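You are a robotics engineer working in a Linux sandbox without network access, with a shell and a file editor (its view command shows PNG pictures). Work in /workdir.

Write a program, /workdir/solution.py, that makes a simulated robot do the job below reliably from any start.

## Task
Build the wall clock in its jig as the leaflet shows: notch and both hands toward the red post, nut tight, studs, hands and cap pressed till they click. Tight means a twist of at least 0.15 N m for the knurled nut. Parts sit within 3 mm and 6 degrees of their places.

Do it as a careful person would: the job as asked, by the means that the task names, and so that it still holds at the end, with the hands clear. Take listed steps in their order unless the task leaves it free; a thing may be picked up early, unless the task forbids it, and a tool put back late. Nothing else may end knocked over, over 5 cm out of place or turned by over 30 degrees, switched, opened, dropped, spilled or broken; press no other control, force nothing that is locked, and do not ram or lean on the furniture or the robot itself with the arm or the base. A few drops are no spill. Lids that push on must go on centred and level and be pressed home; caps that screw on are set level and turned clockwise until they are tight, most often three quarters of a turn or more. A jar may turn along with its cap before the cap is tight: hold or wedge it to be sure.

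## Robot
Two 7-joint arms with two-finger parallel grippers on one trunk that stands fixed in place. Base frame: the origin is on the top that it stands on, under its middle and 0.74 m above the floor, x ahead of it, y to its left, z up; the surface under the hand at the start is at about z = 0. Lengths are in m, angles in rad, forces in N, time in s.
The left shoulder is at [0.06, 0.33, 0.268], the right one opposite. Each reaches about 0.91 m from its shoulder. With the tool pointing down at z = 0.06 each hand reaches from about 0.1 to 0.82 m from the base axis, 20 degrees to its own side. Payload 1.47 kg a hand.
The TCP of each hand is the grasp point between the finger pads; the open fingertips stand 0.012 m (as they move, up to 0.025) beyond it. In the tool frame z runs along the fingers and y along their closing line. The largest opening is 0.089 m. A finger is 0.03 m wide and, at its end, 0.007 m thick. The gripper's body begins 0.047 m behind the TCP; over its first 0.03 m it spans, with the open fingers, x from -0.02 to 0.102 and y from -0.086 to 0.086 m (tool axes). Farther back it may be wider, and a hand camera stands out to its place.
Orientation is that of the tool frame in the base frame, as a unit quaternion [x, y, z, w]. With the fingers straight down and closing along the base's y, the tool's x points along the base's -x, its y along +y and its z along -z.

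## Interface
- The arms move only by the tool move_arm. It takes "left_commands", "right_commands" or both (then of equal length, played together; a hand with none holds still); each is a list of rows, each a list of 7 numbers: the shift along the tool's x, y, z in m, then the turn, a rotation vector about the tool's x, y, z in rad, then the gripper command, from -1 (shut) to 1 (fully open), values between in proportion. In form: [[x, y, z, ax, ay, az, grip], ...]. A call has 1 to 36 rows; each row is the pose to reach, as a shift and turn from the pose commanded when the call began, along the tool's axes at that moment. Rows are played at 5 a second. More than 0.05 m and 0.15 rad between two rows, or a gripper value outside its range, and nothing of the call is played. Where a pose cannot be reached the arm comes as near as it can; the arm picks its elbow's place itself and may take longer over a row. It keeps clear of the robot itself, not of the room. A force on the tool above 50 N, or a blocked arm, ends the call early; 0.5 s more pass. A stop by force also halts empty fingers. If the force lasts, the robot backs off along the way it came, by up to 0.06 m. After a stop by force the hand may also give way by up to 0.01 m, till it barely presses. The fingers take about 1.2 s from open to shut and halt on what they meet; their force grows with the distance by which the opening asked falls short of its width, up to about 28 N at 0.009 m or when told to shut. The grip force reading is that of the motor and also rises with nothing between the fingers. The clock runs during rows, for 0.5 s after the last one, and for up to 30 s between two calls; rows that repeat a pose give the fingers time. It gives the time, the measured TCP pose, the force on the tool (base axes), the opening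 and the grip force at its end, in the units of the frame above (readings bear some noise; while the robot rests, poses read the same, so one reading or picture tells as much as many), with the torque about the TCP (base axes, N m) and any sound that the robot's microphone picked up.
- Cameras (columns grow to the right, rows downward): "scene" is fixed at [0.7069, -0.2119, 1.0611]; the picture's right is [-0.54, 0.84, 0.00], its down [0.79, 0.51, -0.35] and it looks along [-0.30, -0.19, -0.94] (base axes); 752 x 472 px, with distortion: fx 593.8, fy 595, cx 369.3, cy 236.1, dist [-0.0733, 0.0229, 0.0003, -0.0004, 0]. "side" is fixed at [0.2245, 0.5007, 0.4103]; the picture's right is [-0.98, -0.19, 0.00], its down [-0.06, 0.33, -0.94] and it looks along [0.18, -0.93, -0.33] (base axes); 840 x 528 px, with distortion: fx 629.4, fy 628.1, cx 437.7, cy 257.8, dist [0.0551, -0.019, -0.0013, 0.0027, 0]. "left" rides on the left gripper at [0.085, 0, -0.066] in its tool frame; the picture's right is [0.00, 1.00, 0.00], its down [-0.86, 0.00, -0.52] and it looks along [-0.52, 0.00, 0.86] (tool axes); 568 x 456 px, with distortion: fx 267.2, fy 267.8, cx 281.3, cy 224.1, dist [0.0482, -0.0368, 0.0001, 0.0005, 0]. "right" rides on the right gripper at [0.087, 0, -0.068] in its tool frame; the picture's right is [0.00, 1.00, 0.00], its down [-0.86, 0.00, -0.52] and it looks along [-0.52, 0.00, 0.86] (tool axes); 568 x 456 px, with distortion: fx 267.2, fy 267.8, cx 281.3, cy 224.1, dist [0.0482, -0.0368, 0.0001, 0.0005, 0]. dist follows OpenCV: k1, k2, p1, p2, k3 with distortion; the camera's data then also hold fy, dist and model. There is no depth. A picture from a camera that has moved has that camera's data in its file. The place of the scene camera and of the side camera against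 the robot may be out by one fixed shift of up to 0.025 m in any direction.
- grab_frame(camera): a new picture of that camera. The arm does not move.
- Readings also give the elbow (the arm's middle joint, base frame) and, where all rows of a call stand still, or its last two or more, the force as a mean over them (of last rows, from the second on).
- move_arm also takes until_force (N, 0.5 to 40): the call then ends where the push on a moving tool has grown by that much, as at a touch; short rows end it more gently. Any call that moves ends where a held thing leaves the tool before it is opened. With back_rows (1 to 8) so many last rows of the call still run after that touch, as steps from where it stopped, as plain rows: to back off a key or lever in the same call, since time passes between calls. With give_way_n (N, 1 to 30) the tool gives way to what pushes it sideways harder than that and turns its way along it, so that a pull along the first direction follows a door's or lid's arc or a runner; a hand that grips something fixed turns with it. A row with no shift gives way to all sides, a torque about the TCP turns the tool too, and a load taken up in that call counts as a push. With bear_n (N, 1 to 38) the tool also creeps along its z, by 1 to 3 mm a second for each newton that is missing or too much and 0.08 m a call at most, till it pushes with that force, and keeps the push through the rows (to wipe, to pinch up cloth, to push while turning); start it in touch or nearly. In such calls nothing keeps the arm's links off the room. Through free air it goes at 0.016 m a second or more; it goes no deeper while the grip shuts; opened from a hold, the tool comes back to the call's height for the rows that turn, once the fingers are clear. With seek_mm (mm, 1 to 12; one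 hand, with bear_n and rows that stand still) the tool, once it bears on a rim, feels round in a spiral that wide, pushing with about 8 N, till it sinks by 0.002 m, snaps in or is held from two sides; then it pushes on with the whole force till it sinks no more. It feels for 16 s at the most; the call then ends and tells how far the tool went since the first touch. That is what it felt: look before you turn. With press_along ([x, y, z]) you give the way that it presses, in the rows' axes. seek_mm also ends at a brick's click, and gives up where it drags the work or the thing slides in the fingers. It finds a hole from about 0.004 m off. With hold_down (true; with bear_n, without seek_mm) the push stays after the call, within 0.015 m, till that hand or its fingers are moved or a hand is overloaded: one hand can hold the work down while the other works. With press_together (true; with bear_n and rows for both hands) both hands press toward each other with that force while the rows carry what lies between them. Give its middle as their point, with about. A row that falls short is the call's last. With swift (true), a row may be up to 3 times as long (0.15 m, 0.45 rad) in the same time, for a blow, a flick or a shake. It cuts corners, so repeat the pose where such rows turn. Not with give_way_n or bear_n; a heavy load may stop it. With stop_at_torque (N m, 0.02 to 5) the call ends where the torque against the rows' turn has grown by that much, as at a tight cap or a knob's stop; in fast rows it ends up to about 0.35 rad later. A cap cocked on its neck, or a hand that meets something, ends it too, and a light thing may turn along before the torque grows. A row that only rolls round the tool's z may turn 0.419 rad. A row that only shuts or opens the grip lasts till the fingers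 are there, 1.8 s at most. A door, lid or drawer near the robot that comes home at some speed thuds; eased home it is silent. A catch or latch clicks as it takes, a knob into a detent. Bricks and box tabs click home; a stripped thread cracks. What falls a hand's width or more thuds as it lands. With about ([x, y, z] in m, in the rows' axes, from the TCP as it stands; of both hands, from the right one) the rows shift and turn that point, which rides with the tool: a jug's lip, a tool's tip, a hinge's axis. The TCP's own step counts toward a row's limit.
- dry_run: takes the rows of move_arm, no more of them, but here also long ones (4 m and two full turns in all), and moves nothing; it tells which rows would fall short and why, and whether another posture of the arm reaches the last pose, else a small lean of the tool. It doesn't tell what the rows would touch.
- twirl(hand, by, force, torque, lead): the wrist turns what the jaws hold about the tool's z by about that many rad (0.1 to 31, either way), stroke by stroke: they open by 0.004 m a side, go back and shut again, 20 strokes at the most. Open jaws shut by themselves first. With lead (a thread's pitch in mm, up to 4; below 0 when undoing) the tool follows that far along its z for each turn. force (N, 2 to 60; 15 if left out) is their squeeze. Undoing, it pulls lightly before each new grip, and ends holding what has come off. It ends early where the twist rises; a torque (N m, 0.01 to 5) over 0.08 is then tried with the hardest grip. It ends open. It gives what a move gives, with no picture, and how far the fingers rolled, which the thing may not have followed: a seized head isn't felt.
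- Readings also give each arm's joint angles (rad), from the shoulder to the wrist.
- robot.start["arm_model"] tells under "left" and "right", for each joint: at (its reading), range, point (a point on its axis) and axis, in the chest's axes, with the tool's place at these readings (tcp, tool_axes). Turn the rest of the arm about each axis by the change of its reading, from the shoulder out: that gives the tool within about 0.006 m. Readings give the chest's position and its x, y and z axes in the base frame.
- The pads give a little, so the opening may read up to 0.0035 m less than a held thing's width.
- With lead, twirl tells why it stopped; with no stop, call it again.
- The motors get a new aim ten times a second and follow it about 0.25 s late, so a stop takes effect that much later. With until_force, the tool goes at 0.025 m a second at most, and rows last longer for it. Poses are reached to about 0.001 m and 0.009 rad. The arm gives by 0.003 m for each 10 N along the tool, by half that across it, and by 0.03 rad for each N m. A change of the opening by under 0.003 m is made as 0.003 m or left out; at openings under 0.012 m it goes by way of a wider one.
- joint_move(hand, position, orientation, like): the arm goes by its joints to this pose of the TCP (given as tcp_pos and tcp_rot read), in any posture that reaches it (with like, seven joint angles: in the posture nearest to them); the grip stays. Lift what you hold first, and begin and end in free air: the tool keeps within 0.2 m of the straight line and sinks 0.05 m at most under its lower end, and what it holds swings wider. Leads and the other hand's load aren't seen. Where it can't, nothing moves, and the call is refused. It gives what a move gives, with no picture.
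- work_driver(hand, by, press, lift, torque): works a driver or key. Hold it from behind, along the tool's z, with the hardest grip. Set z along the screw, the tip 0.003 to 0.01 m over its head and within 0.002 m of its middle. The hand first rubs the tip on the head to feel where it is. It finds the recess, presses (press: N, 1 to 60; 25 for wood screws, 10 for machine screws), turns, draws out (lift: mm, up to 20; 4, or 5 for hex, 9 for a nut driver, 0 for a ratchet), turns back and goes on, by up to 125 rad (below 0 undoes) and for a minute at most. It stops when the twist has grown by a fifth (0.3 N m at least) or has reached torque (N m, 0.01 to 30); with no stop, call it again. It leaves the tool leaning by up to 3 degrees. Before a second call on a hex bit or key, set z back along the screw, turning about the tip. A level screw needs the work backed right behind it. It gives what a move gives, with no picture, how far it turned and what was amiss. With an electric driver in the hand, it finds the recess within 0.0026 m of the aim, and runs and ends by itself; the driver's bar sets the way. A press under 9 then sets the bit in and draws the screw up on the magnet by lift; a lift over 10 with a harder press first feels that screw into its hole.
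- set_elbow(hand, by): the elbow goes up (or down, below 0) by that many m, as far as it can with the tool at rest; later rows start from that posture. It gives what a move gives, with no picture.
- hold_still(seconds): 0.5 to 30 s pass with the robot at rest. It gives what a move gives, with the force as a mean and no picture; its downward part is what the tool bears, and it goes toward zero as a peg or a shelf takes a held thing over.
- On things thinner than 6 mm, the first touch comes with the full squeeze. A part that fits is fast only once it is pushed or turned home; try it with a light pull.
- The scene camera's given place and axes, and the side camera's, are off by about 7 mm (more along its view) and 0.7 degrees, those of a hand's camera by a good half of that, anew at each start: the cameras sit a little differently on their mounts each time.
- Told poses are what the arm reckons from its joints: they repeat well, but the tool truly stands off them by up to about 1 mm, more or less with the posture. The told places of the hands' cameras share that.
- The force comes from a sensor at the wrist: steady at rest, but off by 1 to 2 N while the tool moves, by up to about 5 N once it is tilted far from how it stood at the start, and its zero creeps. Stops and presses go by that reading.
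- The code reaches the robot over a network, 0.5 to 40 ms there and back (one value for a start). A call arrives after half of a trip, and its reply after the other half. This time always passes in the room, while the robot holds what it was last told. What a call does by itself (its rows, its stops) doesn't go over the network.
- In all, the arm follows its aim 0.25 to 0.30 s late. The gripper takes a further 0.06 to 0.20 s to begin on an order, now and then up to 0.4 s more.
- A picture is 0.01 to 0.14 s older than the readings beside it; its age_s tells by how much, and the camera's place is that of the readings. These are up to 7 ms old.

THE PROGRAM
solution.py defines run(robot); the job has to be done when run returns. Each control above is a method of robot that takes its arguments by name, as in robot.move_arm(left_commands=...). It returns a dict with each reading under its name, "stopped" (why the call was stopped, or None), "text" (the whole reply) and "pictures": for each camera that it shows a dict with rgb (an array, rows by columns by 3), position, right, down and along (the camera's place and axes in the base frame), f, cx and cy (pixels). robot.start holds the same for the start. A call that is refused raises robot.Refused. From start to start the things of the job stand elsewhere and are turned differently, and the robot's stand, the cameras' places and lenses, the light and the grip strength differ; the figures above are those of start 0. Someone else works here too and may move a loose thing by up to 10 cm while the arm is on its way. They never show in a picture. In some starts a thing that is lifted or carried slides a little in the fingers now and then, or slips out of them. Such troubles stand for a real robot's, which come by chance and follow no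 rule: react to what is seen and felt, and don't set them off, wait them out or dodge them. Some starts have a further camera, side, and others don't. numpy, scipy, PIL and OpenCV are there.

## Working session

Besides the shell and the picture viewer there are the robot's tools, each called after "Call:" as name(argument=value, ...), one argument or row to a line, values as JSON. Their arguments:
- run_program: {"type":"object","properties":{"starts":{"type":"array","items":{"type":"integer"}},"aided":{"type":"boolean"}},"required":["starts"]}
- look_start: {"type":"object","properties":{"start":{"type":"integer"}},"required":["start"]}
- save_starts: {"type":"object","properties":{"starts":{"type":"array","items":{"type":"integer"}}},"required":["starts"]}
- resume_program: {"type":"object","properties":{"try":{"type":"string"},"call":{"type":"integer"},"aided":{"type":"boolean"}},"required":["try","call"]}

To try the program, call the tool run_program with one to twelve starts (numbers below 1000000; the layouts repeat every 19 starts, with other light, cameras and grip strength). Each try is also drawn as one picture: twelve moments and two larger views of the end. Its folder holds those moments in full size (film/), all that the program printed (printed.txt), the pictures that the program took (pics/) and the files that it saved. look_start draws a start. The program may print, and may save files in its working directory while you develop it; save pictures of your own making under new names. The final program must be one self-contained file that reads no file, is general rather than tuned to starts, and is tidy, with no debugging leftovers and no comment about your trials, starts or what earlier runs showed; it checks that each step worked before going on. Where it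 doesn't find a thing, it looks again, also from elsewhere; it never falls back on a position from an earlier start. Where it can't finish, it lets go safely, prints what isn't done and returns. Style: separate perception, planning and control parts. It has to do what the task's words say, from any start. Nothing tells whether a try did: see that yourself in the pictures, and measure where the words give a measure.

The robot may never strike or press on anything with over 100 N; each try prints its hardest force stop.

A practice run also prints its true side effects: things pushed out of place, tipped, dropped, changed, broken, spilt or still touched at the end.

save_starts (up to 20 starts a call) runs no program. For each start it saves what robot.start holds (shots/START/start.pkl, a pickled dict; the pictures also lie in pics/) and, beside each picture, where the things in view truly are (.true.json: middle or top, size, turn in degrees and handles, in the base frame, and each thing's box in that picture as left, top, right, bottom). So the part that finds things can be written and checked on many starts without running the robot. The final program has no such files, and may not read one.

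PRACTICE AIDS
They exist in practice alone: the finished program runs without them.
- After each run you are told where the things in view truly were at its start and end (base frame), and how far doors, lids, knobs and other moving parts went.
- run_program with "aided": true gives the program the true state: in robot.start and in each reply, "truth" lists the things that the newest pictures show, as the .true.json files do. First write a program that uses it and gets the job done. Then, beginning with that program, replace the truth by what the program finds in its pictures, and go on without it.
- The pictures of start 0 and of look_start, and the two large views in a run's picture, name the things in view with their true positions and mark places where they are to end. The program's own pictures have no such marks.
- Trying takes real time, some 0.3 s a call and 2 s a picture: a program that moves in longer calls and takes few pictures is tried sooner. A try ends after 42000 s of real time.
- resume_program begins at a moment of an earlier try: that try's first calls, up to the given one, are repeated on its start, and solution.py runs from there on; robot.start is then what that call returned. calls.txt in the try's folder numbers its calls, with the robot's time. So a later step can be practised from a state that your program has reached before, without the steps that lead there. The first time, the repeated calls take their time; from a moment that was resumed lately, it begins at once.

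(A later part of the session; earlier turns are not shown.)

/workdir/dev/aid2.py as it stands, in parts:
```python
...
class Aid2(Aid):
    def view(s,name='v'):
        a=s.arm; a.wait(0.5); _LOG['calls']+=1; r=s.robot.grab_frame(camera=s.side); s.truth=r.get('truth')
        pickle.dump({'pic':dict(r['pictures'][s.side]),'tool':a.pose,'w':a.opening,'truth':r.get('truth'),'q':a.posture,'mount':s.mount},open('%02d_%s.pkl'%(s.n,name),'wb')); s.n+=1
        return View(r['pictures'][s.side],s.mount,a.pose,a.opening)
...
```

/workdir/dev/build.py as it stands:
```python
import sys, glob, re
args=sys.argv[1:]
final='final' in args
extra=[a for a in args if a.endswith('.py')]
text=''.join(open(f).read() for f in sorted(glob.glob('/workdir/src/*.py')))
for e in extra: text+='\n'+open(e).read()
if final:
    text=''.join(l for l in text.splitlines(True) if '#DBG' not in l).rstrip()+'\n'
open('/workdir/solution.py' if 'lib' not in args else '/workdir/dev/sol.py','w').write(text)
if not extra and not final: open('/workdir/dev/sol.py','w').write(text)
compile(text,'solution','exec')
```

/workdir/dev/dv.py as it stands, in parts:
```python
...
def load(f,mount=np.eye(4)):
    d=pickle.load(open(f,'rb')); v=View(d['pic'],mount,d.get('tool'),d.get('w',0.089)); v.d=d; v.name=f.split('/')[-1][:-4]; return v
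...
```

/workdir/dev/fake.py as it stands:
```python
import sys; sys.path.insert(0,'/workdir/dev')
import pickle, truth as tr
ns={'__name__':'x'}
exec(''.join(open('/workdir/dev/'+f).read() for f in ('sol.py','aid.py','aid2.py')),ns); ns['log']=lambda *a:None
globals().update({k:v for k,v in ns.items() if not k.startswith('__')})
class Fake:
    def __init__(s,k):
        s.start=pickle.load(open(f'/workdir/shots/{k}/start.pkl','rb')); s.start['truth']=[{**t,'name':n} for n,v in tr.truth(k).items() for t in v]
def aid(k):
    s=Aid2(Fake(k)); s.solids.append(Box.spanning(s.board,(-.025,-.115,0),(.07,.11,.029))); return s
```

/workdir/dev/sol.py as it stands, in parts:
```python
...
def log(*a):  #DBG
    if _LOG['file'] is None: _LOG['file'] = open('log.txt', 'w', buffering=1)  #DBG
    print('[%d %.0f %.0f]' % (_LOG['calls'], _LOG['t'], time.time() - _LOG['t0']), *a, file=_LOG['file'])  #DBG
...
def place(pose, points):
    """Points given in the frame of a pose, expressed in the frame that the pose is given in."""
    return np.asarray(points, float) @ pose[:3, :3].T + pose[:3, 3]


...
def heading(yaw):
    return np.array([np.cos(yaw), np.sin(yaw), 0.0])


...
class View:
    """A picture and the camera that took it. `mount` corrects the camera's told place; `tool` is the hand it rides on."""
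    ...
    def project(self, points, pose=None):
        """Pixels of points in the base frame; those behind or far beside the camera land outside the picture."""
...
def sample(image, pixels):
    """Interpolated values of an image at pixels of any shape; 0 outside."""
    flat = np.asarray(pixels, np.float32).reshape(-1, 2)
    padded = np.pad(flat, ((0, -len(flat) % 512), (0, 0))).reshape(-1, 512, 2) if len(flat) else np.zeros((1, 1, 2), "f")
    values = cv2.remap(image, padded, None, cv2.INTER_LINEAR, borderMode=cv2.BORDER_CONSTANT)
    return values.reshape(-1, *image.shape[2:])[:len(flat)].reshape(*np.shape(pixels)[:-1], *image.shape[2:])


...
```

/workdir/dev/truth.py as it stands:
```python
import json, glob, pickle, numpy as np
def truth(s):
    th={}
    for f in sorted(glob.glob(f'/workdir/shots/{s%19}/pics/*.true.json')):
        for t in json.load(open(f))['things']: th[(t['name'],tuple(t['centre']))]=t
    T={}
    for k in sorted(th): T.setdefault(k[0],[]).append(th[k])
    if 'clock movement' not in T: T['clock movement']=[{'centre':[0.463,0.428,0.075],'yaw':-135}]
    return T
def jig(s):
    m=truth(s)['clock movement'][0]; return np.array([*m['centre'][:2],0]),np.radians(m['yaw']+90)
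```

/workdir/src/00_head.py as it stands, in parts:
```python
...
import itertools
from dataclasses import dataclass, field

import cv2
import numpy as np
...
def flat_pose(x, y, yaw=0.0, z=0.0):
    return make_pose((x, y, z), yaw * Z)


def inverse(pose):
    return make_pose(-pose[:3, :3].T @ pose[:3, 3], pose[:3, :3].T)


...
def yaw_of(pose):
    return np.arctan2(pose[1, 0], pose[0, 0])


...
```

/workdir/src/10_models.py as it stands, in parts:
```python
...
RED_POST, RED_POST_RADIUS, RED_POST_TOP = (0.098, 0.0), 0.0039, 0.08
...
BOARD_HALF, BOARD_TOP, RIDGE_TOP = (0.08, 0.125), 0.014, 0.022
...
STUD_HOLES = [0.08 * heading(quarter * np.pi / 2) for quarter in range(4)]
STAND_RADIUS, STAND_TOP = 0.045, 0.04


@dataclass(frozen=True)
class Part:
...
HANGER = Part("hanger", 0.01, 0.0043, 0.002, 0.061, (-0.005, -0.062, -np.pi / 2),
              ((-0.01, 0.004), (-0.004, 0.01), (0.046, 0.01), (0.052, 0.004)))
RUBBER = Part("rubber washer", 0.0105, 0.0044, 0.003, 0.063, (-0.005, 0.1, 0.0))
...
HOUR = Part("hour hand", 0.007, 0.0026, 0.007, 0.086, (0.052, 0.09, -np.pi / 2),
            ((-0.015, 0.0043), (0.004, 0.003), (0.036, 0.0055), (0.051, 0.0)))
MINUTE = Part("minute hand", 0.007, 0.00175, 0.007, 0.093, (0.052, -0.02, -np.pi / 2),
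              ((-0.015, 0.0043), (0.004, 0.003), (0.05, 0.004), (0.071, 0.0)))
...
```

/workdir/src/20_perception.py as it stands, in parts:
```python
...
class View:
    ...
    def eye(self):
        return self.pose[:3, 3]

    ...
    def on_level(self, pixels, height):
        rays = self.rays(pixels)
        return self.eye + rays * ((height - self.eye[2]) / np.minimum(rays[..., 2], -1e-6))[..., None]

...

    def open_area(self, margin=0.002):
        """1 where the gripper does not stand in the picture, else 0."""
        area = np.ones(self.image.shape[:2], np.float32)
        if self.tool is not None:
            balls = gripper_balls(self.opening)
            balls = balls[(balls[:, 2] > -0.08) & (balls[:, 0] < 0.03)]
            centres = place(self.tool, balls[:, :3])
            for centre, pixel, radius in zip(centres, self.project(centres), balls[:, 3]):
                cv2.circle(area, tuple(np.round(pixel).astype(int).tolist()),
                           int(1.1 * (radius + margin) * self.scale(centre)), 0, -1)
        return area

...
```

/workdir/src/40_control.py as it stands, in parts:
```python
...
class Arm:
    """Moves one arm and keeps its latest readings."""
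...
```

View /workdir/view/a.png

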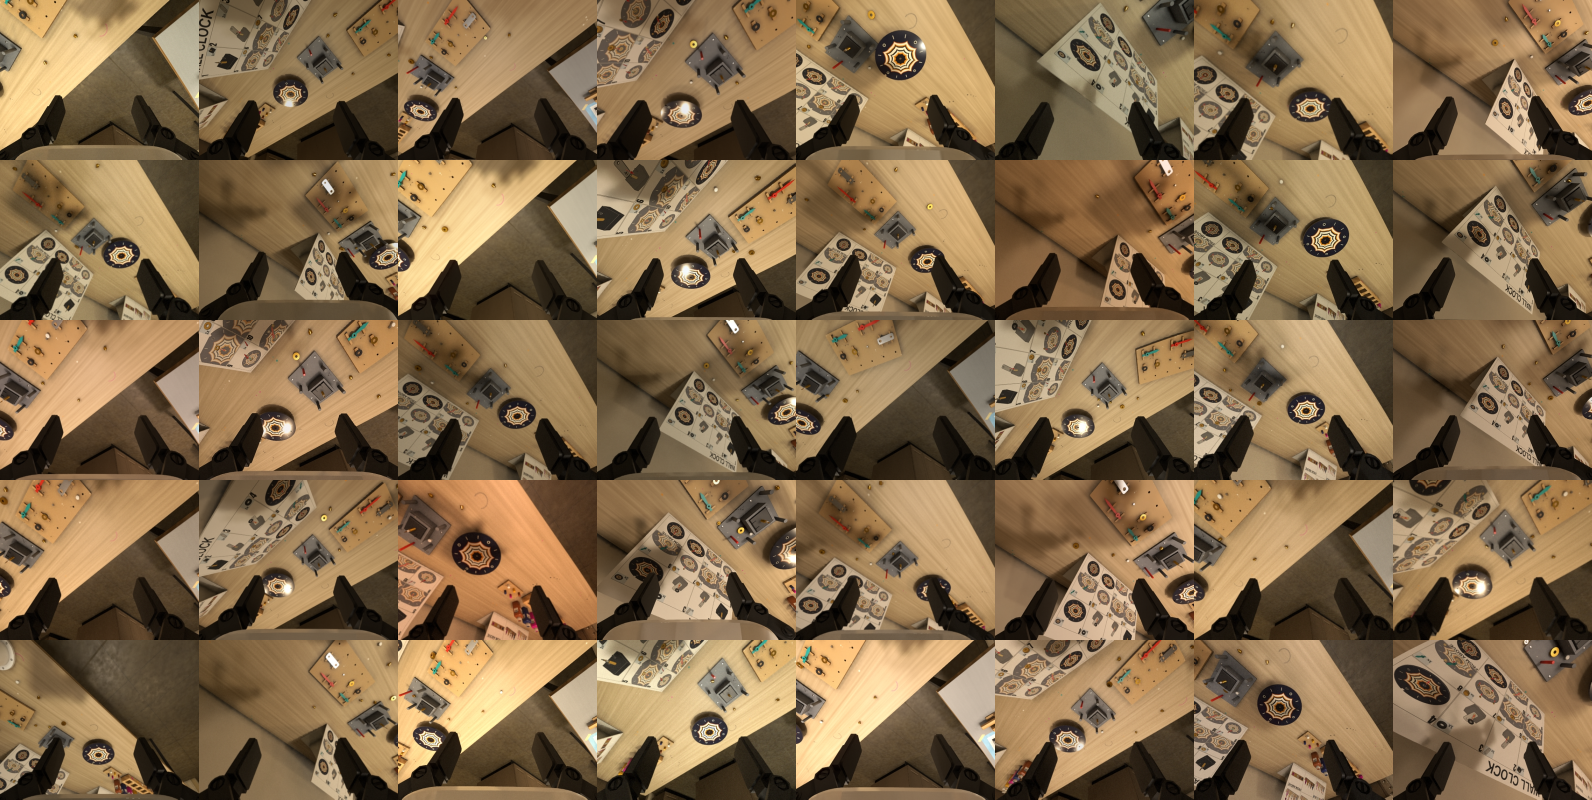

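```bash
cd /workdir; cat dev/dv.py | head -60; cd dev; python3 - <<'E'
from fake import *
import sol
for k in (0,1,2,3,5,7,13,14,17,18,32):
    s=aid(k); st=s.robot.start
    for cam in ('scene',s.side):
        v=View(st['pictures'][cam]); im=cv2.GaussianBlur(v.image,(0,0),0.7)
        def c(F,pts): return np.median(sample(im,v.project(place(F,np.array(pts,float)))),0)
        wood=c(s.jig,[(u,w,0) for u in (-.15,-.12,.15) for w in (-.08,0,.08)]); L=np.log(wood+4)
        def rel(x): d=np.log(x+4)-L; return '(%5.2f %5.2f %5.2f)'%(d[1],d[0]-d[1],d[2]-d[1])
        print(k,cam.ljust(5),wood.round(),'rb %.2f'%(L[0]-L[2]),'plate',rel(c(s.jig,[(.09,w,.01) for w in (-.04,-.03,.03,.04)])),'move',rel(c(s.jig,[(a,b,.061) for a in (-.015,.015) for b in (-.015,.015)])),'face',rel(c(s.face,[.09*heading(a) for a in np.arange(.2,6,.5)])),'board',rel(c(s.board,[(-.04,w,.014) for w in (-.08,-.03,.03,.08)])),'leaf',rel(c(s.jig,[(.24,w,.04) for w in np.linspace(-.1,.1,15)])))
E
```

```text
import sys, glob; sys.path.insert(0,'/workdir/dev')
import sol; from sol import *; import truth as tr
sol.log=log=lambda *a: None
def load(f,mount=np.eye(4)):
    d=pickle.load(open(f,'rb')); v=View(d['pic'],mount,d.get('tool'),d.get('w',0.089)); v.d=d; v.name=f.split('/')[-1][:-4]; return v
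def views(run,pat,mount=np.eye(4)): return [load(f,mount) for f in sorted(glob.glob(f'/workdir/runs/{run}/*_{pat}.pkl'))]
def tjig(s):
    o,a=tr.jig(s); return flat_pose(o[0],o[1],a)
def draw(e,pose,camera=None,sc=3,pad=15,maxs=560):
    px=e.view.project(place(pose,e.points),camera); lo=np.maximum(px.min(0)-pad,0).astype(int); hi=np.minimum(px.max(0)+pad,e.view.size).astype(int)
    sc=min(sc,maxs/(hi-lo).max())
    im=(255*(e.view.image[lo[1]:hi[1],lo[0]:hi[0],::-1]/255)**0.75).astype(np.uint8); im=cv2.resize(im,None,fx=sc,fy=sc,interpolation=cv2.INTER_CUBIC)
    er=e.errors(pose,camera)
    for p,x,w in zip(px,er,e.weights):
        cv2.circle(im,tuple((((p-lo+.5)*sc-.5)*8).astype(int).tolist()),8,(0,255,0) if abs(x)<.8 and w>.2 else (255,0,255),-1,cv2.LINE_AA,3)
    return im
def mont(ims,cols,out='m'):
    h=max(i.shape[0] for i in ims); w=max(i.shape[1] for i in ims)
    ims=[cv2.copyMakeBorder(i,0,h-i.shape[0],0,w-i.shape[1],cv2.BORDER_CONSTANT) for i in ims]
    while len(ims)%cols: ims.append(np.zeros_like(ims[0]))
    cv2.imwrite('/workdir/view/'+out+'.png',np.vstack([np.hstack(ims[i:i+cols]) for i in range(0,len(ims),cols)]))
def rect(v,T,xr,yr,res,grid=0.01,gain=1.0):
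    xs=np.arange(xr[0],xr[1],res); ys=np.arange(yr[1],yr[0],-res)
    P=place(T,np.stack([*np.meshgrid(xs,ys),np.zeros((len(ys),len(xs)))],-1))
    im=np.mean([cv2.remap(w.image[:,:,::-1].copy(),w.project(P).astype(np.float32),None,cv2.INTER_CUBIC) for w in (v if isinstance(v,list) else [v])],0)
    im=(255*np.clip(im/255.*gain,0,1)**0.7).astype(np.uint8); ov=im.copy()
    for g in np.arange(np.ceil(xr[0]/grid),xr[1]/grid):
        c=int(round((g*grid-xr[0])/res)); cv2.line(ov,(c,0),(c,len(ys)),(255,255,0),1)
        if g%2==0: [cv2.putText(i,'%d'%round(g*grid*1e3),(c+1,10),0,0.35,(0,0,255),1) for i in (im,ov)]
    for g in np.arange(np.ceil(yr[0]/grid),yr[1]/grid):
        c=int(round((yr[1]-g*grid)/res)); cv2.line(ov,(0,c),(len(xs),c),(255,255,0),1)
        if g%2==0: [cv2.putText(i,'%d'%round(g*grid*1e3),(0,c-1),0,0.35,(0,0,255),1) for i in (im,ov)]
    return cv2.addWeighted(im,0.8,ov,0.2,0)
def dims(items,make,d0,prior=0.001,slop=None,rounds=(3,2,1.5),solids=lambda p:[]):
    """items: list of (views,pose); make(d)->outline; fits d and one pose for each item"""
    keys=list(d0); d=dict(d0); poses=[p for v,p in items]; slop=np.array(slop or [.001,.001,.001,.002,.002,.02])
    for reach in rounds:
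        o=make(d); sets=[]
        for k,(vs,_) in enumerate(items):
            for v in vs:
                e=Edges(v,o,poses[k],solids(poses[k]))
                if len(e.points)<8: continue
                eye=place(inverse(poses[k]),v.eye); P,_=o.seen_from(eye); seen=v.sees(place(poses[k],P),solids(poses[k])); e.search(poses[k],reach)
                D=[]
                for key in keys:
                    P2,_=make({**d,key:d[key]+1e-8}).seen_from(eye)
                    if len(P2)!=len(P): P2,_=make({**d,key:d[key]-1e-8}).seen_from(eye); P2=2*P-P2
                    D.append((P2-P)[seen]/1e-8)
                sets.append((k,e,e.points.copy(),np.array(D)))
        n=len(keys); off=np.array([d[k]-d0[k] for k in keys])
        def res(x):
            r=[]
            for k,e,P,D in sets:
                e.points=P+np.tensordot(x[:n]*prior,D,1); q=x[n+6*k:n+6*k+6]*slop; r.append(e.errors(poses[k]@make_pose(q[:3],q[3:]))*np.sqrt(e.weights)/0.3)
            return np.concatenate(r+[x[:n]+off/prior,x[n:]])
        s=least_squares(res,np.zeros(n+6*len(items)),loss='cauchy',f_scale=reach/1.5,max_nfev=12); res(s.x)
        for i,k in enumerate(keys): d[k]+=s.x[i]*prior
        for k in range(len(items)): q=s.x[n+6*k:n+6*k+6]*slop; poses[k]=poses[k]@make_pose(q[:3],q[3:])
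    print({k:round(v*1e3,2) for k,v in d.items()},'support',np.round([e.support(poses[k]) for k,e,_,_ in sets],2))
    return d,poses,[(e,poses[k]) for k,e,_,_ in sets]
0 scene [191. 156. 105.] rb 0.59 plate (-0.38 -0.14  0.27) move (-0.88 -0.11  0.22) face (-1.34  0.01  0.39) board (-0.13  0.08 -0.13) leaf (-0.39  0.03  0.12)
0 right [155. 128.  86.] rb 0.56 plate (-0.28 -0.12  0.26) move (-0.53 -0.09  0.23) face (-1.33 -0.08  0.42) board (-0.18  0.09 -0.16) leaf ( 0.10 -0.08  0.16)
1 scene [163. 131.  90.] rb 0.58 plate (-0.35 -0.13  0.27) move (-0.96 -0.09  0.25) face (-1.48 -0.04  0.51) board (-0.16  0.09 -0.14) leaf (-0.51 -0.06 -0.06)
1 right [167. 135.  92.] rb 0.58 plate (-0.31 -0.12  0.29) move (-0.64 -0.09  0.25) face (-0.96 -0.02  0.27) board (-0.75  0.08 -0.09) leaf (-0.56 -0.04 -0.11)
2 scene [151. 127.  90.] rb 0.50 plate (-0.44 -0.11  0.21) move (-0.80 -0.11  0.18) face (-0.56 -0.06  0.15) board (-0.27  0.11 -0.15) leaf ( 0.24 -0.07  0.12)
2 left  [138. 110.  70.] rb 0.66 plate (-0.24 -0.16  0.30) move (-1.14 -0.10  0.22) face (-1.09 -0.13  0.53) board (-3.35 -0.23  0.43) leaf ( 0.43 -0.12  0.23)
3 scene [202. 159. 109.] rb 0.60 plate (-0.86 -0.11  0.21) move (-1.16 -0.06  0.18) face (-1.06 -0.06  0.31) board (-0.23  0.08 -0.16) leaf (-0.34  0.02  0.09)
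3 left  [185. 153. 104.] rb 0.56 plate (-0.78 -0.09  0.22) move (-1.72 -0.01  0.08) face (-1.35 -0.04  0.36) board (-3.67 -0.18  0.38) leaf (-0.31  0.03  0.04)
5 scene [190. 162. 116.] rb 0.48 plate (-0.37 -0.12  0.24) move (-1.05 -0.09  0.22) face (-1.16 -0.04  0.37) board (-0.09  0.07 -0.16) leaf ( 0.11 -0.05  0.13)
5 right [212. 176. 124.] rb 0.52 plate (-0.27 -0.12  0.23) move (-0.72 -0.09  0.20) face (-1.18 -0.07  0.28) board (-0.10  0.06 -0.13) leaf (-0.46  0.02  0.06)
7 scene [157. 125.  85.] rb 0.59 plate (-0.55 -0.11  0.24) move (-1.32 -0.06  0.17) face (-0.85 -0.12  0.28) board (-0.49  0.10 -0.12) leaf ( 0.09 -0.09  0.13)
7 left  [170. 144.  98.] rb 0.54 plate (-0.67 -0.12  0.24) move (-1.85  0.00  0.13) face (-1.51 -0.07  0.56) board (-1.03  0.09 -0.11) leaf (-0.50 -0.07  0.18)
13 scene [199. 161. 108.] rb 0.60 plate (-0.28 -0.14  0.29) move (-1.32 -0.06  0.21) face (-1.42 -0.08  0.52) board (-0.48  0.10 -0.13) leaf (-0.34 -0.01  0.17)
13 left  [167. 111.  67.] rb 0.88 plate (-0.16 -0.15  0.30) move (-1.06 -0.09  0.22) face (-1.58  0.08  0.47) board (-3.36 -0.39  0.48) leaf (-3.36 -0.39  0.48)
14 scene [191. 157. 118.] rb 0.47 plate (-0.26 -0.10  0.21) move (-0.26 -0.11  0.21) face (-0.98 -0.02  0.25) board (-0.54  0.12 -0.17) leaf (-0.30  0.05  0.02)
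14 left  [188. 153. 108.] rb 0.54 plate (-0.33 -0.12  0.24) move (-1.11 -0.08  0.19) face (-1.26  0.02  0.28) board (-0.24  0.08 -0.14) leaf (-0.15 -0.04  0.09)
17 scene [227. 184. 133.] rb 0.52 plate (-0.39 -0.11  0.22) move (-0.78 -0.04  0.10) face (-1.20 -0.04  0.37) board (-0.14  0.07 -0.16) leaf (-0.07 -0.06  0.11)
17 right [233. 202. 146.] rb 0.46 plate (-0.24 -0.12  0.23) move (-0.38 -0.09  0.20) face (-1.21 -0.12  0.38) board (-0.11  0.08 -0.15) leaf (-0.02 -0.07  0.13)
18 scene [212. 179. 129.] rb 0.48 plate (-0.68 -0.10  0.21) move (-1.32 -0.05  0.11) face (-0.64 -0.01  0.18) board (-0.17  0.07 -0.14) leaf (-0.31  0.03  0.13)
18 right [205. 166. 121.] rb 0.51 plate (-0.30 -0.10  0.20) move (-0.53 -0.06  0.15) face (-1.01 -0.02  0.22) board (-0.15  0.08 -0.16) leaf (-0.33  0.03 -0.05)
32 scene [165. 139. 102.] rb 0.46 plate (-0.30 -0.11  0.24) move (-0.74 -0.08  0.22) face (-1.43 -0.06  0.34) board (-0.43  0.12 -0.17) leaf ( 0.18 -0.07  0.15)
32 left  [159. 126.  88.] rb 0.57 plate (-0.32 -0.14  0.28) move (-1.20 -0.06  0.23) face (-1.56 -0.04  0.52) board (-3.48 -0.22  0.34) leaf (-0.15 -0.09  0.04)
```

```bash
cd /workdir; cat > src/24_search.py <<'E'
# ----------------------------------------------------------------------------------------------------------------------
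# Searching the bench by colour
# ----------------------------------------------------------------------------------------------------------------------

def colour_cues(view):
    """Maps from 0 to 1 that tell how a pixel differs from the wood of the bench, whatever the light's colour."""
    tone = np.log(cv2.GaussianBlur(view.image, (0, 0), 0.6) + 4)
    area = view.open_area(0.004) * (view.image.min(-1) < 250)
    rows, columns = np.mgrid[4:len(tone):6, 4:tone.shape[1]:6].reshape(2, -1)
    ground = view.on_level(np.c_[columns, rows], 0.0)
    colours = tone[rows, columns][(area[rows, columns] > 0) & (np.linalg.norm(ground - (0.35, 0, 0), axis=1) < 0.8)]
    colours = colours if len(colours) > 50 else tone[rows, columns]
    colours = colours[colours[:, 1] >= np.percentile(colours[:, 1], 35)]
    warmth = colours[:, 0] - colours[:, 2]
    steps = np.arange(0, 1.5, 0.01)
    votes = np.exp(-0.5 * ((warmth - steps[:, None]) / 0.035) ** 2).sum(1)
    commonest = steps[np.argmax(votes * np.exp(3 * np.minimum(steps - np.median(warmth), 0.15)))]
    nearest = np.argsort(np.abs(warmth - commonest))[:len(warmth) // 5 + 1]
    red, green, blue = np.moveaxis(tone - np.median(colours[nearest], 0), -1, 0)
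    cues = {"grey": (blue - red - 0.05) / 0.22, "wood": np.minimum(1 - (blue - red - 0.05) / 0.22, 2 + green / 0.7),
            "dark": -(green + 0.2) / 0.8, "pale": np.minimum((blue - red - 0.03) / 0.1, 1.5 + green / 0.6),
            "red": (red - green - 0.15) / 0.4, "teal": (green - red - 0.2) / 0.4}
    return {name: (np.clip(cue, 0, 1) * area).astype(np.float32) for name, cue in cues.items()}


def ring(radius, z, count=16):
    return [(*(radius * heading(angle))[:2], z) for angle in np.arange(count) * 2 * np.pi / count]


def lattice(xs, ys, z):
    return [(x, y, z) for x in xs for y in ys]


def on_slot(part, xs):
    return [(*place(flat_pose(*part.slot), (x, 0, 0))[:2], RIDGE_TOP + 0.002) for x in xs]


# What shows where on a thing: cue, points in the thing's frame, and how far off the cue may be.
JIG_MARKS = [("grey", lattice((-0.06, -0.02, 0.02, 0.06, 0.1), (-0.06, 0.06), 0.01) + lattice((-0.06, 0.1), (-0.025, 0.025), 0.01), 0),
             ("wood", lattice((-0.05, 0.02, 0.09), (-0.09, 0.09), 0.01) + lattice((-0.09, 0.135), (-0.05, 0.05), 0.01), 0),
             ("grey", lattice((-0.03, 0, 0.03), (-0.03, 0, 0.03), 0.06), 0),
             ("red", [(*RED_POST, z) for z in (0.03, 0.05, 0.07)], 0.006)]
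FACE_MARKS = [("grey", ring(0.09, 0.046), 0), ("dark", ring(0.09, 0.046), 0), ("wood", ring(0.115, 0.046), 0),
              ("red", ring(0.058, 0.046), 0.008), ("pale", ring(0.04, 0.046), 0.008)]
BOARD_MARKS = [("teal", on_slot(HOUR, (0, 0.015, 0.035)), 0.004), ("red", on_slot(MINUTE, (0, 0.02, 0.04, 0.055)), 0.004),
               ("grey", on_slot(HANGER, (0.012, 0.022, 0.032)), 0.004), ("dark", on_slot(RUBBER, (-0.007, 0.007)), 0.004),
               ("wood", lattice((-0.04, 0.02), (-0.09, -0.03, 0.03, 0.09), BOARD_TOP), 0)]
LEAFLET_MARKS = [("pale", lattice((0.012 * LEAFLET_SLOPE,), np.linspace(-0.2, 0.2, 9), 0.012), 0.004),
                 *[("pale", lattice((z * LEAFLET_SLOPE,), np.linspace(-0.2, 0.2, 7), z), 0.008) for z in (0.08, 0.16)],
                 ("wood", lattice((-0.015,), np.linspace(-0.2, 0.2, 9), 0.0), 0),
                 ("wood", lattice((0.02 * LEAFLET_SLOPE,), (-0.23, 0.23), 0.02), 0)]


def search(views, marks, low, high, yaws, frame=np.eye(4), cell=0.005, count=3):
    """The flat poses, within a rectangle of the frame, at which a thing's marks show best: (score, pose), best first."""
    pad = int(max(np.hypot(x, y) for _, points, _ in marks for x, y, _ in points) / cell) + 2
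    xs, ys = (np.arange(start - pad * cell, end + pad * cell, cell) for start, end in zip(low, high))
    grid = place(frame, np.stack(np.meshgrid(xs, ys, [0.0], indexing="ij"), -1)[:, :, 0])
    layers = {}
    for name, points, slack in marks:
        for z in {point[2] for point in points}:
            size = 2 * round(slack / cell) + 1
            layers[name, z, slack] = cv2.dilate(np.max([view.on_grid(name, grid + z * Z, cell) for view in views], 0),
                                                np.ones((size, size), np.uint8))
    best = np.zeros((2, len(xs) - 2 * pad, len(ys) - 2 * pad))
    for yaw in yaws:
        score = 1.0
        for name, points, slack in marks:
            steps = np.round(place(flat_pose(0, 0, yaw), points)[:, :2] / cell).astype(int) + pad
            score = score * (0.1 + sum(layers[name, point[2], slack][i:i + best.shape[1], j:j + best.shape[2]]
                                       for point, (i, j) in zip(points, steps)) / len(points))
        better = score > best[0]
        best[0][better], best[1][better] = score[better], yaw
    found = []
    for _ in range(count):
        i, j = np.unravel_index(np.argmax(best[0]), best[0].shape)
        found.append((best[0, i, j] / 1.1 ** len(marks), frame @ flat_pose(xs[i + pad], ys[j + pad], best[1, i, j])))
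        best[0, max(i - 8, 0):i + 9, max(j - 8, 0):j + 9] = 0
    return found
E
python3 - <<'E'
p='src/20_perception.py'; s=open(p).read()
s=s.replace('''    def open_area(self''','''    @cached_property
    def cues(self):
        return colour_cues(self)

    def on_grid(self, cue, points, cell):
        """A colour cue at the points of a grid, averaged over cells of this size."""
        blur = 0.3 * cell * self.focal[0] / max(self.eye[2] * 1.2, 0.1)
        return sample(cv2.GaussianBlur(self.cues[cue], (0, 0), blur), self.project(points))

    def open_area(self''')
open(p,'w').write(s)
p='src/00_head.py'; s=open(p).read()
s=s.replace('from dataclasses import dataclass, field\n','from dataclasses import dataclass\nfrom functools import cached_property\n')
open(p,'w').write(s)
p='src/10_models.py'; s=open(p).read()
s=s.replace('''STAND_RADIUS, STAND_TOP = 0.045, 0.04
''','''STAND_RADIUS, STAND_TOP = 0.045, 0.04

LEAFLET_HALF_WIDTH, LEAFLET_TOP, LEAFLET_SLOPE = 0.21, 0.265, 0.62  # its frame lies under its lower edge
''')
open(p,'w').write(s)
E
python3 dev/build.py lib; cd dev; cat > t10.py <<'E'
from fake import *
import time
def sviews(s):
    st=s.robot.start; out={}
    for cam,p in st['pictures'].items():
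        out[cam]=View(p,tool=Arm(s.robot,cam).pose) if cam in('left','right') else View(p)
    return out
def err(P,T): d=inverse(T)@P; return '%4.0f %4.0f %4.0f'%(*d[:2,3]*1e3,np.degrees(yaw_of(d)))
if __name__=='__main__':
  for k in list(range(20))+[32,1007]:
    s=aid(k); vs=sviews(s); t=time.time()
    for name,marks,T,yaws in (('jig',JIG_MARKS,s.jig,np.radians(np.arange(0,360,10))),('face',FACE_MARKS,s.face,[0])):
        print(k,name.ljust(4),' | '.join('%s %.2f %s (%.2f)'%(('near' if c==s.side else c)[:4],r[0][0],err(r[0][1],T),r[1][0]) for c,v in vs.items() for r in [search([v],marks,(0,-.8),(.9,.8),yaws)]),'%.1f'%(time.time()-t))
E
timeout 500 python3 t10.py
```

```text
0 jig  scen 0.93    7   17   -5 (0.41) | near 0.88   -0   -4    5 (0.31) | left 0.06 -449 -489   25 (0.03) | side 0.22    7   24   -5 (0.16) 0.4
0 face scen 0.51    7   22  166 (0.04) | near 0.17    2    3  166 (0.02) | left 0.02    5 -812  166 (0.01) | side 0.02  231  -70  166 (0.02) 0.5
1 jig  scen 0.91   -6  -18    5 (0.44) | near 0.86    5   -8    5 (0.31) | left 0.77   -9  -15    5 (0.48) | side 0.59    8  -11   -5 (0.30) 0.4
1 face scen 0.59    1   -8  138 (0.04) | near 0.05    0    6  138 (0.03) | left 0.04   -5  -22  138 (0.03) | side 0.25   12  -11  138 (0.03) 0.5
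2 jig  scen 0.80  -11    8    5 (0.38) | righ 0.21  272 -133  115 (0.20) | near 0.81   -4    1   -5 (0.45) | side 0.41   10    8   -5 (0.33) 0.4
2 face scen 0.07    4   10   40 (0.03) | righ 0.03  366 -313   40 (0.02) | near 0.33   -1   -1   40 (0.04) | side 0.37   10    2   40 (0.04) 0.5
3 jig  scen 0.31   18   -8    5 (0.29) | righ 0.49    7   -4   -5 (0.32) | near 0.74   -0   -4    5 (0.30) | side 0.48    7  -18   -5 (0.39) 0.4
3 face scen 0.10   14  -10   42 (0.03) | righ 0.03  -16 -260   42 (0.02) | near 0.10    4   -6   42 (0.03) | side 0.17    7  -24   42 (0.03) 0.5
4 jig  scen 0.73    4    6    5 (0.34) | righ 0.57  -11  -22   15 (0.34) | near 0.88   -7   -4    5 (0.36) | side 0.60   18   -8   -5 (0.31) 0.4
4 face scen 0.19    5    5   30 (0.04) | righ 0.04   20 -200   30 (0.03) | near 0.18   -5   -7   30 (0.03) | side 0.27   10   -3   30 (0.05) 0.5
5 jig  scen 0.93   -6  -12    5 (0.42) | near 0.74   -6   -5    5 (0.33) | left 0.06 -462 -511   25 (0.05) | side 0.34   -3   -1    5 (0.21) 0.4
5 face scen 0.39   -8   -7   99 (0.03) | near 0.11   -9   -2   99 (0.03) | left 0.02 -709 -341   99 (0.01) | side 0.07   -5    8   99 (0.02) 0.5
6 jig  scen 0.93  -14  -18    5 (0.46) | righ 0.30   67  -78   75 (0.19) | near 0.85   -4   -1    5 (0.38) | side 0.27   14  -11   -5 (0.18) 0.4
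6 face scen 0.57   -3  -12   74 (0.04) | righ 0.02  243 -295   74 (0.01) | near 0.05   -2   -7   74 (0.02) | side 0.07   26    1   74 (0.02) 0.5
7 jig  scen 0.77  -18    0    5 (0.29) | righ 0.88    3    0    5 (0.29) | near 0.83    3    0   -5 (0.30) | side 0.26    3   14  -15 (0.22) 0.3
7 face scen 0.09   -8   -3   76 (0.02) | righ 0.03  518 -124   76 (0.03) | near 0.41    3   -1   76 (0.04) | side 0.27    4  -16   76 (0.04) 0.4
8 jig  scen 0.42   30   17   -5 (0.23) | near 0.83    5   -8    5 (0.26) | left 0.08 -441 -517   25 (0.08) | side 0.19    5   -1   -5 (0.11) 0.4
8 face scen 0.03   52   15  106 (0.03) | near 0.02   -3  -11  106 (0.02) | left 0.03 -724 -489  106 (0.01) | side 0.08    7   -9  106 (0.03) 0.5
9 jig  scen 0.84  -14    3    5 (0.37) | righ 0.74    7  -11    5 (0.33) | near 0.86   -7    3    5 (0.43) | side 0.32    4   -1    5 (0.24) 0.4
9 face scen 0.12  -11    9   57 (0.04) | righ 0.05   86 -191   57 (0.03) | near 0.23   -5   -0   57 (0.04) | side 0.15    6   -2   57 (0.03) 0.5
10 jig  scen 0.92   25   -8    5 (0.39) | near 0.84   14   -4    5 (0.29) | left 0.12   -0    3   -5 (0.09) | side 0.35   11   -1   -5 (0.19) 0.4
10 face scen 0.38   16   -7  110 (0.03) | near 0.07    8    1  110 (0.02) | left 0.04   11    7  110 (0.02) | side 0.08   15  -18  110 (0.02) 0.5
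11 jig  scen 0.68  -21  -11    5 (0.33) | righ 0.65    4   -8    5 (0.35) | near 0.80   -4   -8   -5 (0.29) | side 0.37    4   21  -15 (0.36) 0.3
11 face scen 0.07  -21    5   23 (0.03) | righ 0.04  -18 -270   23 (0.03) | near 0.30  -10   -7   23 (0.02) | side 0.21    3  -12   23 (0.03) 0.4
12 jig  scen 0.93    5  -15    5 (0.44) | near 0.83    1   -4    5 (0.36) | left 0.10 -441 -517   25 (0.08) | side 0.31   -6  -11    5 (0.19) 0.3
12 face scen 0.53    3   -9  101 (0.04) | near 0.03   -8   -6  101 (0.03) | left 0.03 -799 -394  101 (0.01) | side 0.03  -80 -315  101 (0.03) 0.4
13 jig  scen 0.42   -8   -2    5 (0.36) | righ 0.85   10  -13    5 (0.29) | near 0.85    3    8   -5 (0.38) | side 0.52   -4  -27    5 (0.40) 0.3
13 face scen 0.22   -2   -5   39 (0.03) | righ 0.03   82 -188   39 (0.03) | near 0.63   10    4   39 (0.04) | side 0.15  -14  -22   39 (0.05) 0.5
14 jig  scen 0.83  -18   -8    5 (0.41) | righ 0.50    4   -8   15 (0.40) | near 0.82   -0   -4    5 (0.39) | side 0.45   11   -1   -5 (0.26) 0.3
14 face scen 0.08  -17    2   47 (0.02) | righ 0.03   55 -250   47 (0.02) | near 0.02   63 -264   47 (0.02) | side 0.11   22    0   47 (0.03) 0.4
15 jig  scen 0.92   18   -1    5 (0.39) | near 0.81   -4   -8    5 (0.29) | left 0.08 -442 -503   15 (0.06) | side 0.19   25   -8   -5 (0.13) 0.3
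15 face scen 0.50   16   18  170 (0.03) | near 0.03    3    0  170 (0.03) | left 0.02  119 -842  170 (0.01) | side 0.08   25   12  170 (0.02) 0.4
16 jig  scen 0.95  -18   56    5 (0.41) | righ 0.59    4   49    5 (0.36) | near 0.07  -88  360 -105 (0.07) | side 0.46   -4   49   -5 (0.37) 0.3
16 face scen 0.40  -12   19   24 (0.03) | righ 0.03   60 -289   24 (0.02) | near 0.13   -4    1   24 (0.02) | side 0.26   -6   -6   24 (0.03) 0.4
17 jig  scen 0.95  -17    7    5 (0.40) | near 0.87    8    4   -5 (0.29) | left 0.73   -3  -14    5 (0.46) | side 0.38   25  -14  -15 (0.24) 0.4
17 face scen 0.35   -4   15   99 (0.03) | near 0.17    4   -4   99 (0.02) | left 0.03  -10  -17   99 (0.02) | side 0.22    1  -20   99 (0.03) 0.5
18 jig  scen 0.29    4   34   -5 (0.17) | near 0.88    1    2    5 (0.32) | left 0.07 -448 -546   35 (0.07) | side 0.31    4   -1   -5 (0.24) 0.4
18 face scen 0.03   22   47  130 (0.02) | near 0.04    4    6  130 (0.03) | left 0.02 -492 -671  130 (0.02) | side 0.12    3   -1  130 (0.03) 0.5
19 jig  scen 0.90    4  -22    5 (0.41) | near 0.84    4   -1    5 (0.29) | left 0.07 -456 -517   35 (0.04) | side 0.33   -7   10   -5 (0.20) 0.3
19 face scen 0.43   14  -11  166 (0.03) | near 0.11    5   -3  166 (0.02) | left 0.02   14 -835  166 (0.01) | side 0.03  226  -89  166 (0.02) 0.5
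32 jig  scen 0.93   -1   -2    5 (0.41) | righ 0.03  307 -225    5 (0.02) | near 0.95    3    1   -5 (0.38) | side 0.28   21   -2   -5 (0.17) 0.3
32 face scen 0.18    9   -3   39 (0.02) | righ 0.01  392 -484   39 (0.01) | near 0.60    5   -6   39 (0.04) | side 0.13   15  -11   39 (0.03) 0.5
1007 jig  scen 0.95   -0    3    5 (0.43) | near 0.84   -0   -4    5 (0.46) | left 0.72   -7   -4    5 (0.36) | side 0.42   -0   24   -5 (0.25) 0.3
1007 face scen 0.38    4   12  166 (0.04) | near 0.02  158 -155  166 (0.02) | left 0.05   -1   -7  166 (0.03) | side 0.06  -14   43  166 (0.02) 0.5
```

```bash
cd /workdir; df -h . | tail -1; du -sh runs; ls runs/018_start0/pics | head; cat runs/018_start0/pics/$(ls runs/018_start0/pics | grep json | head -1); grep grab runs/018_start0/calls.txt | tail -3; sed -i 's/\[0.463,0.428,0.075\]/[0.428,0.463,0.075]/' dev/truth.py; python3 -c "
import json;d=json.load(open('shots/0/pics/000_scene.true.json'));print([ (t['name'],t.get('size'),t.get('foot_top_z')) for t in d['things']]); print(d['things'][0])"
```

```text
/dev/vda        252G  1.9G   80G   3% /
383M	runs
436_right.json
436_right.png
443_right.json
443_right.png
446_right.json
446_right.png
453_right.json
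453_right.png
457_right.json
457_right.png
{"position": [0.4472, -0.4146, 0.2153], "right": [-0.5013, 0.8653, -0.0002], "down": [0.741, 0.4294, 0.5162], "along": [0.4468, 0.2587, -0.8565], "f": 267.2, "cx": 281.3, "cy": 224.1, "fy": 267.8, "dist": [0.0482, -0.0368, 0.0001, 0.0005, 0], "model": "radial", "age_s": 0.03}437 633.3 s grab_frame
440 635.3 s grab_frame
447 641.4 s grab_frame
[('steel hanger', [0.02, 0.062, 0.002], [0.022, 0.024]), ('rubber washer', [0.021, 0.021, 0.003], [0.022, 0.025]), ('poured clock face', [0.2, 0.2, 0.006], [0.04, 0.046]), ('brass washer', [0.02, 0.02, 0.002], [0.022, 0.024]), ('knurled nut', [0.025, 0.025, 0.009], [0.0, 0.009]), ('hour stud', [0.012, 0.012, 0.016], [0.0, 0.012]), ('hour stud', [0.012, 0.012, 0.016], [0.0, 0.012]), ('hour stud', [0.012, 0.012, 0.016], [0.0, 0.012]), ('hour stud', [0.012, 0.012, 0.016], [0.0, 0.012]), ('short hour hand', [0.014, 0.067, 0.007], [0.022, 0.029]), ('long minute hand', [0.014, 0.087, 0.007], [0.022, 0.029]), ('white cap', [0.013, 0.013, 0.011], [0.0, 0.011]), ('leaflet', [0.42, 0.193, 0.265], [0.0, 0.265]), ('clock movement', [0.056, 0.056, 0.06], [0.045, 0.105]), ('parts board', [0.25, 0.16, 0.022], [0.0, 0.022])]
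{'name': 'steel hanger', 'centre': [0.224, -0.141, 0.023], 'size': [0.02, 0.062, 0.002], 'yaw': 45.0, 'tilt': 0, 'foot_top_z': [0.022, 0.024], 'box': [518, 239, 552, 255]}
```

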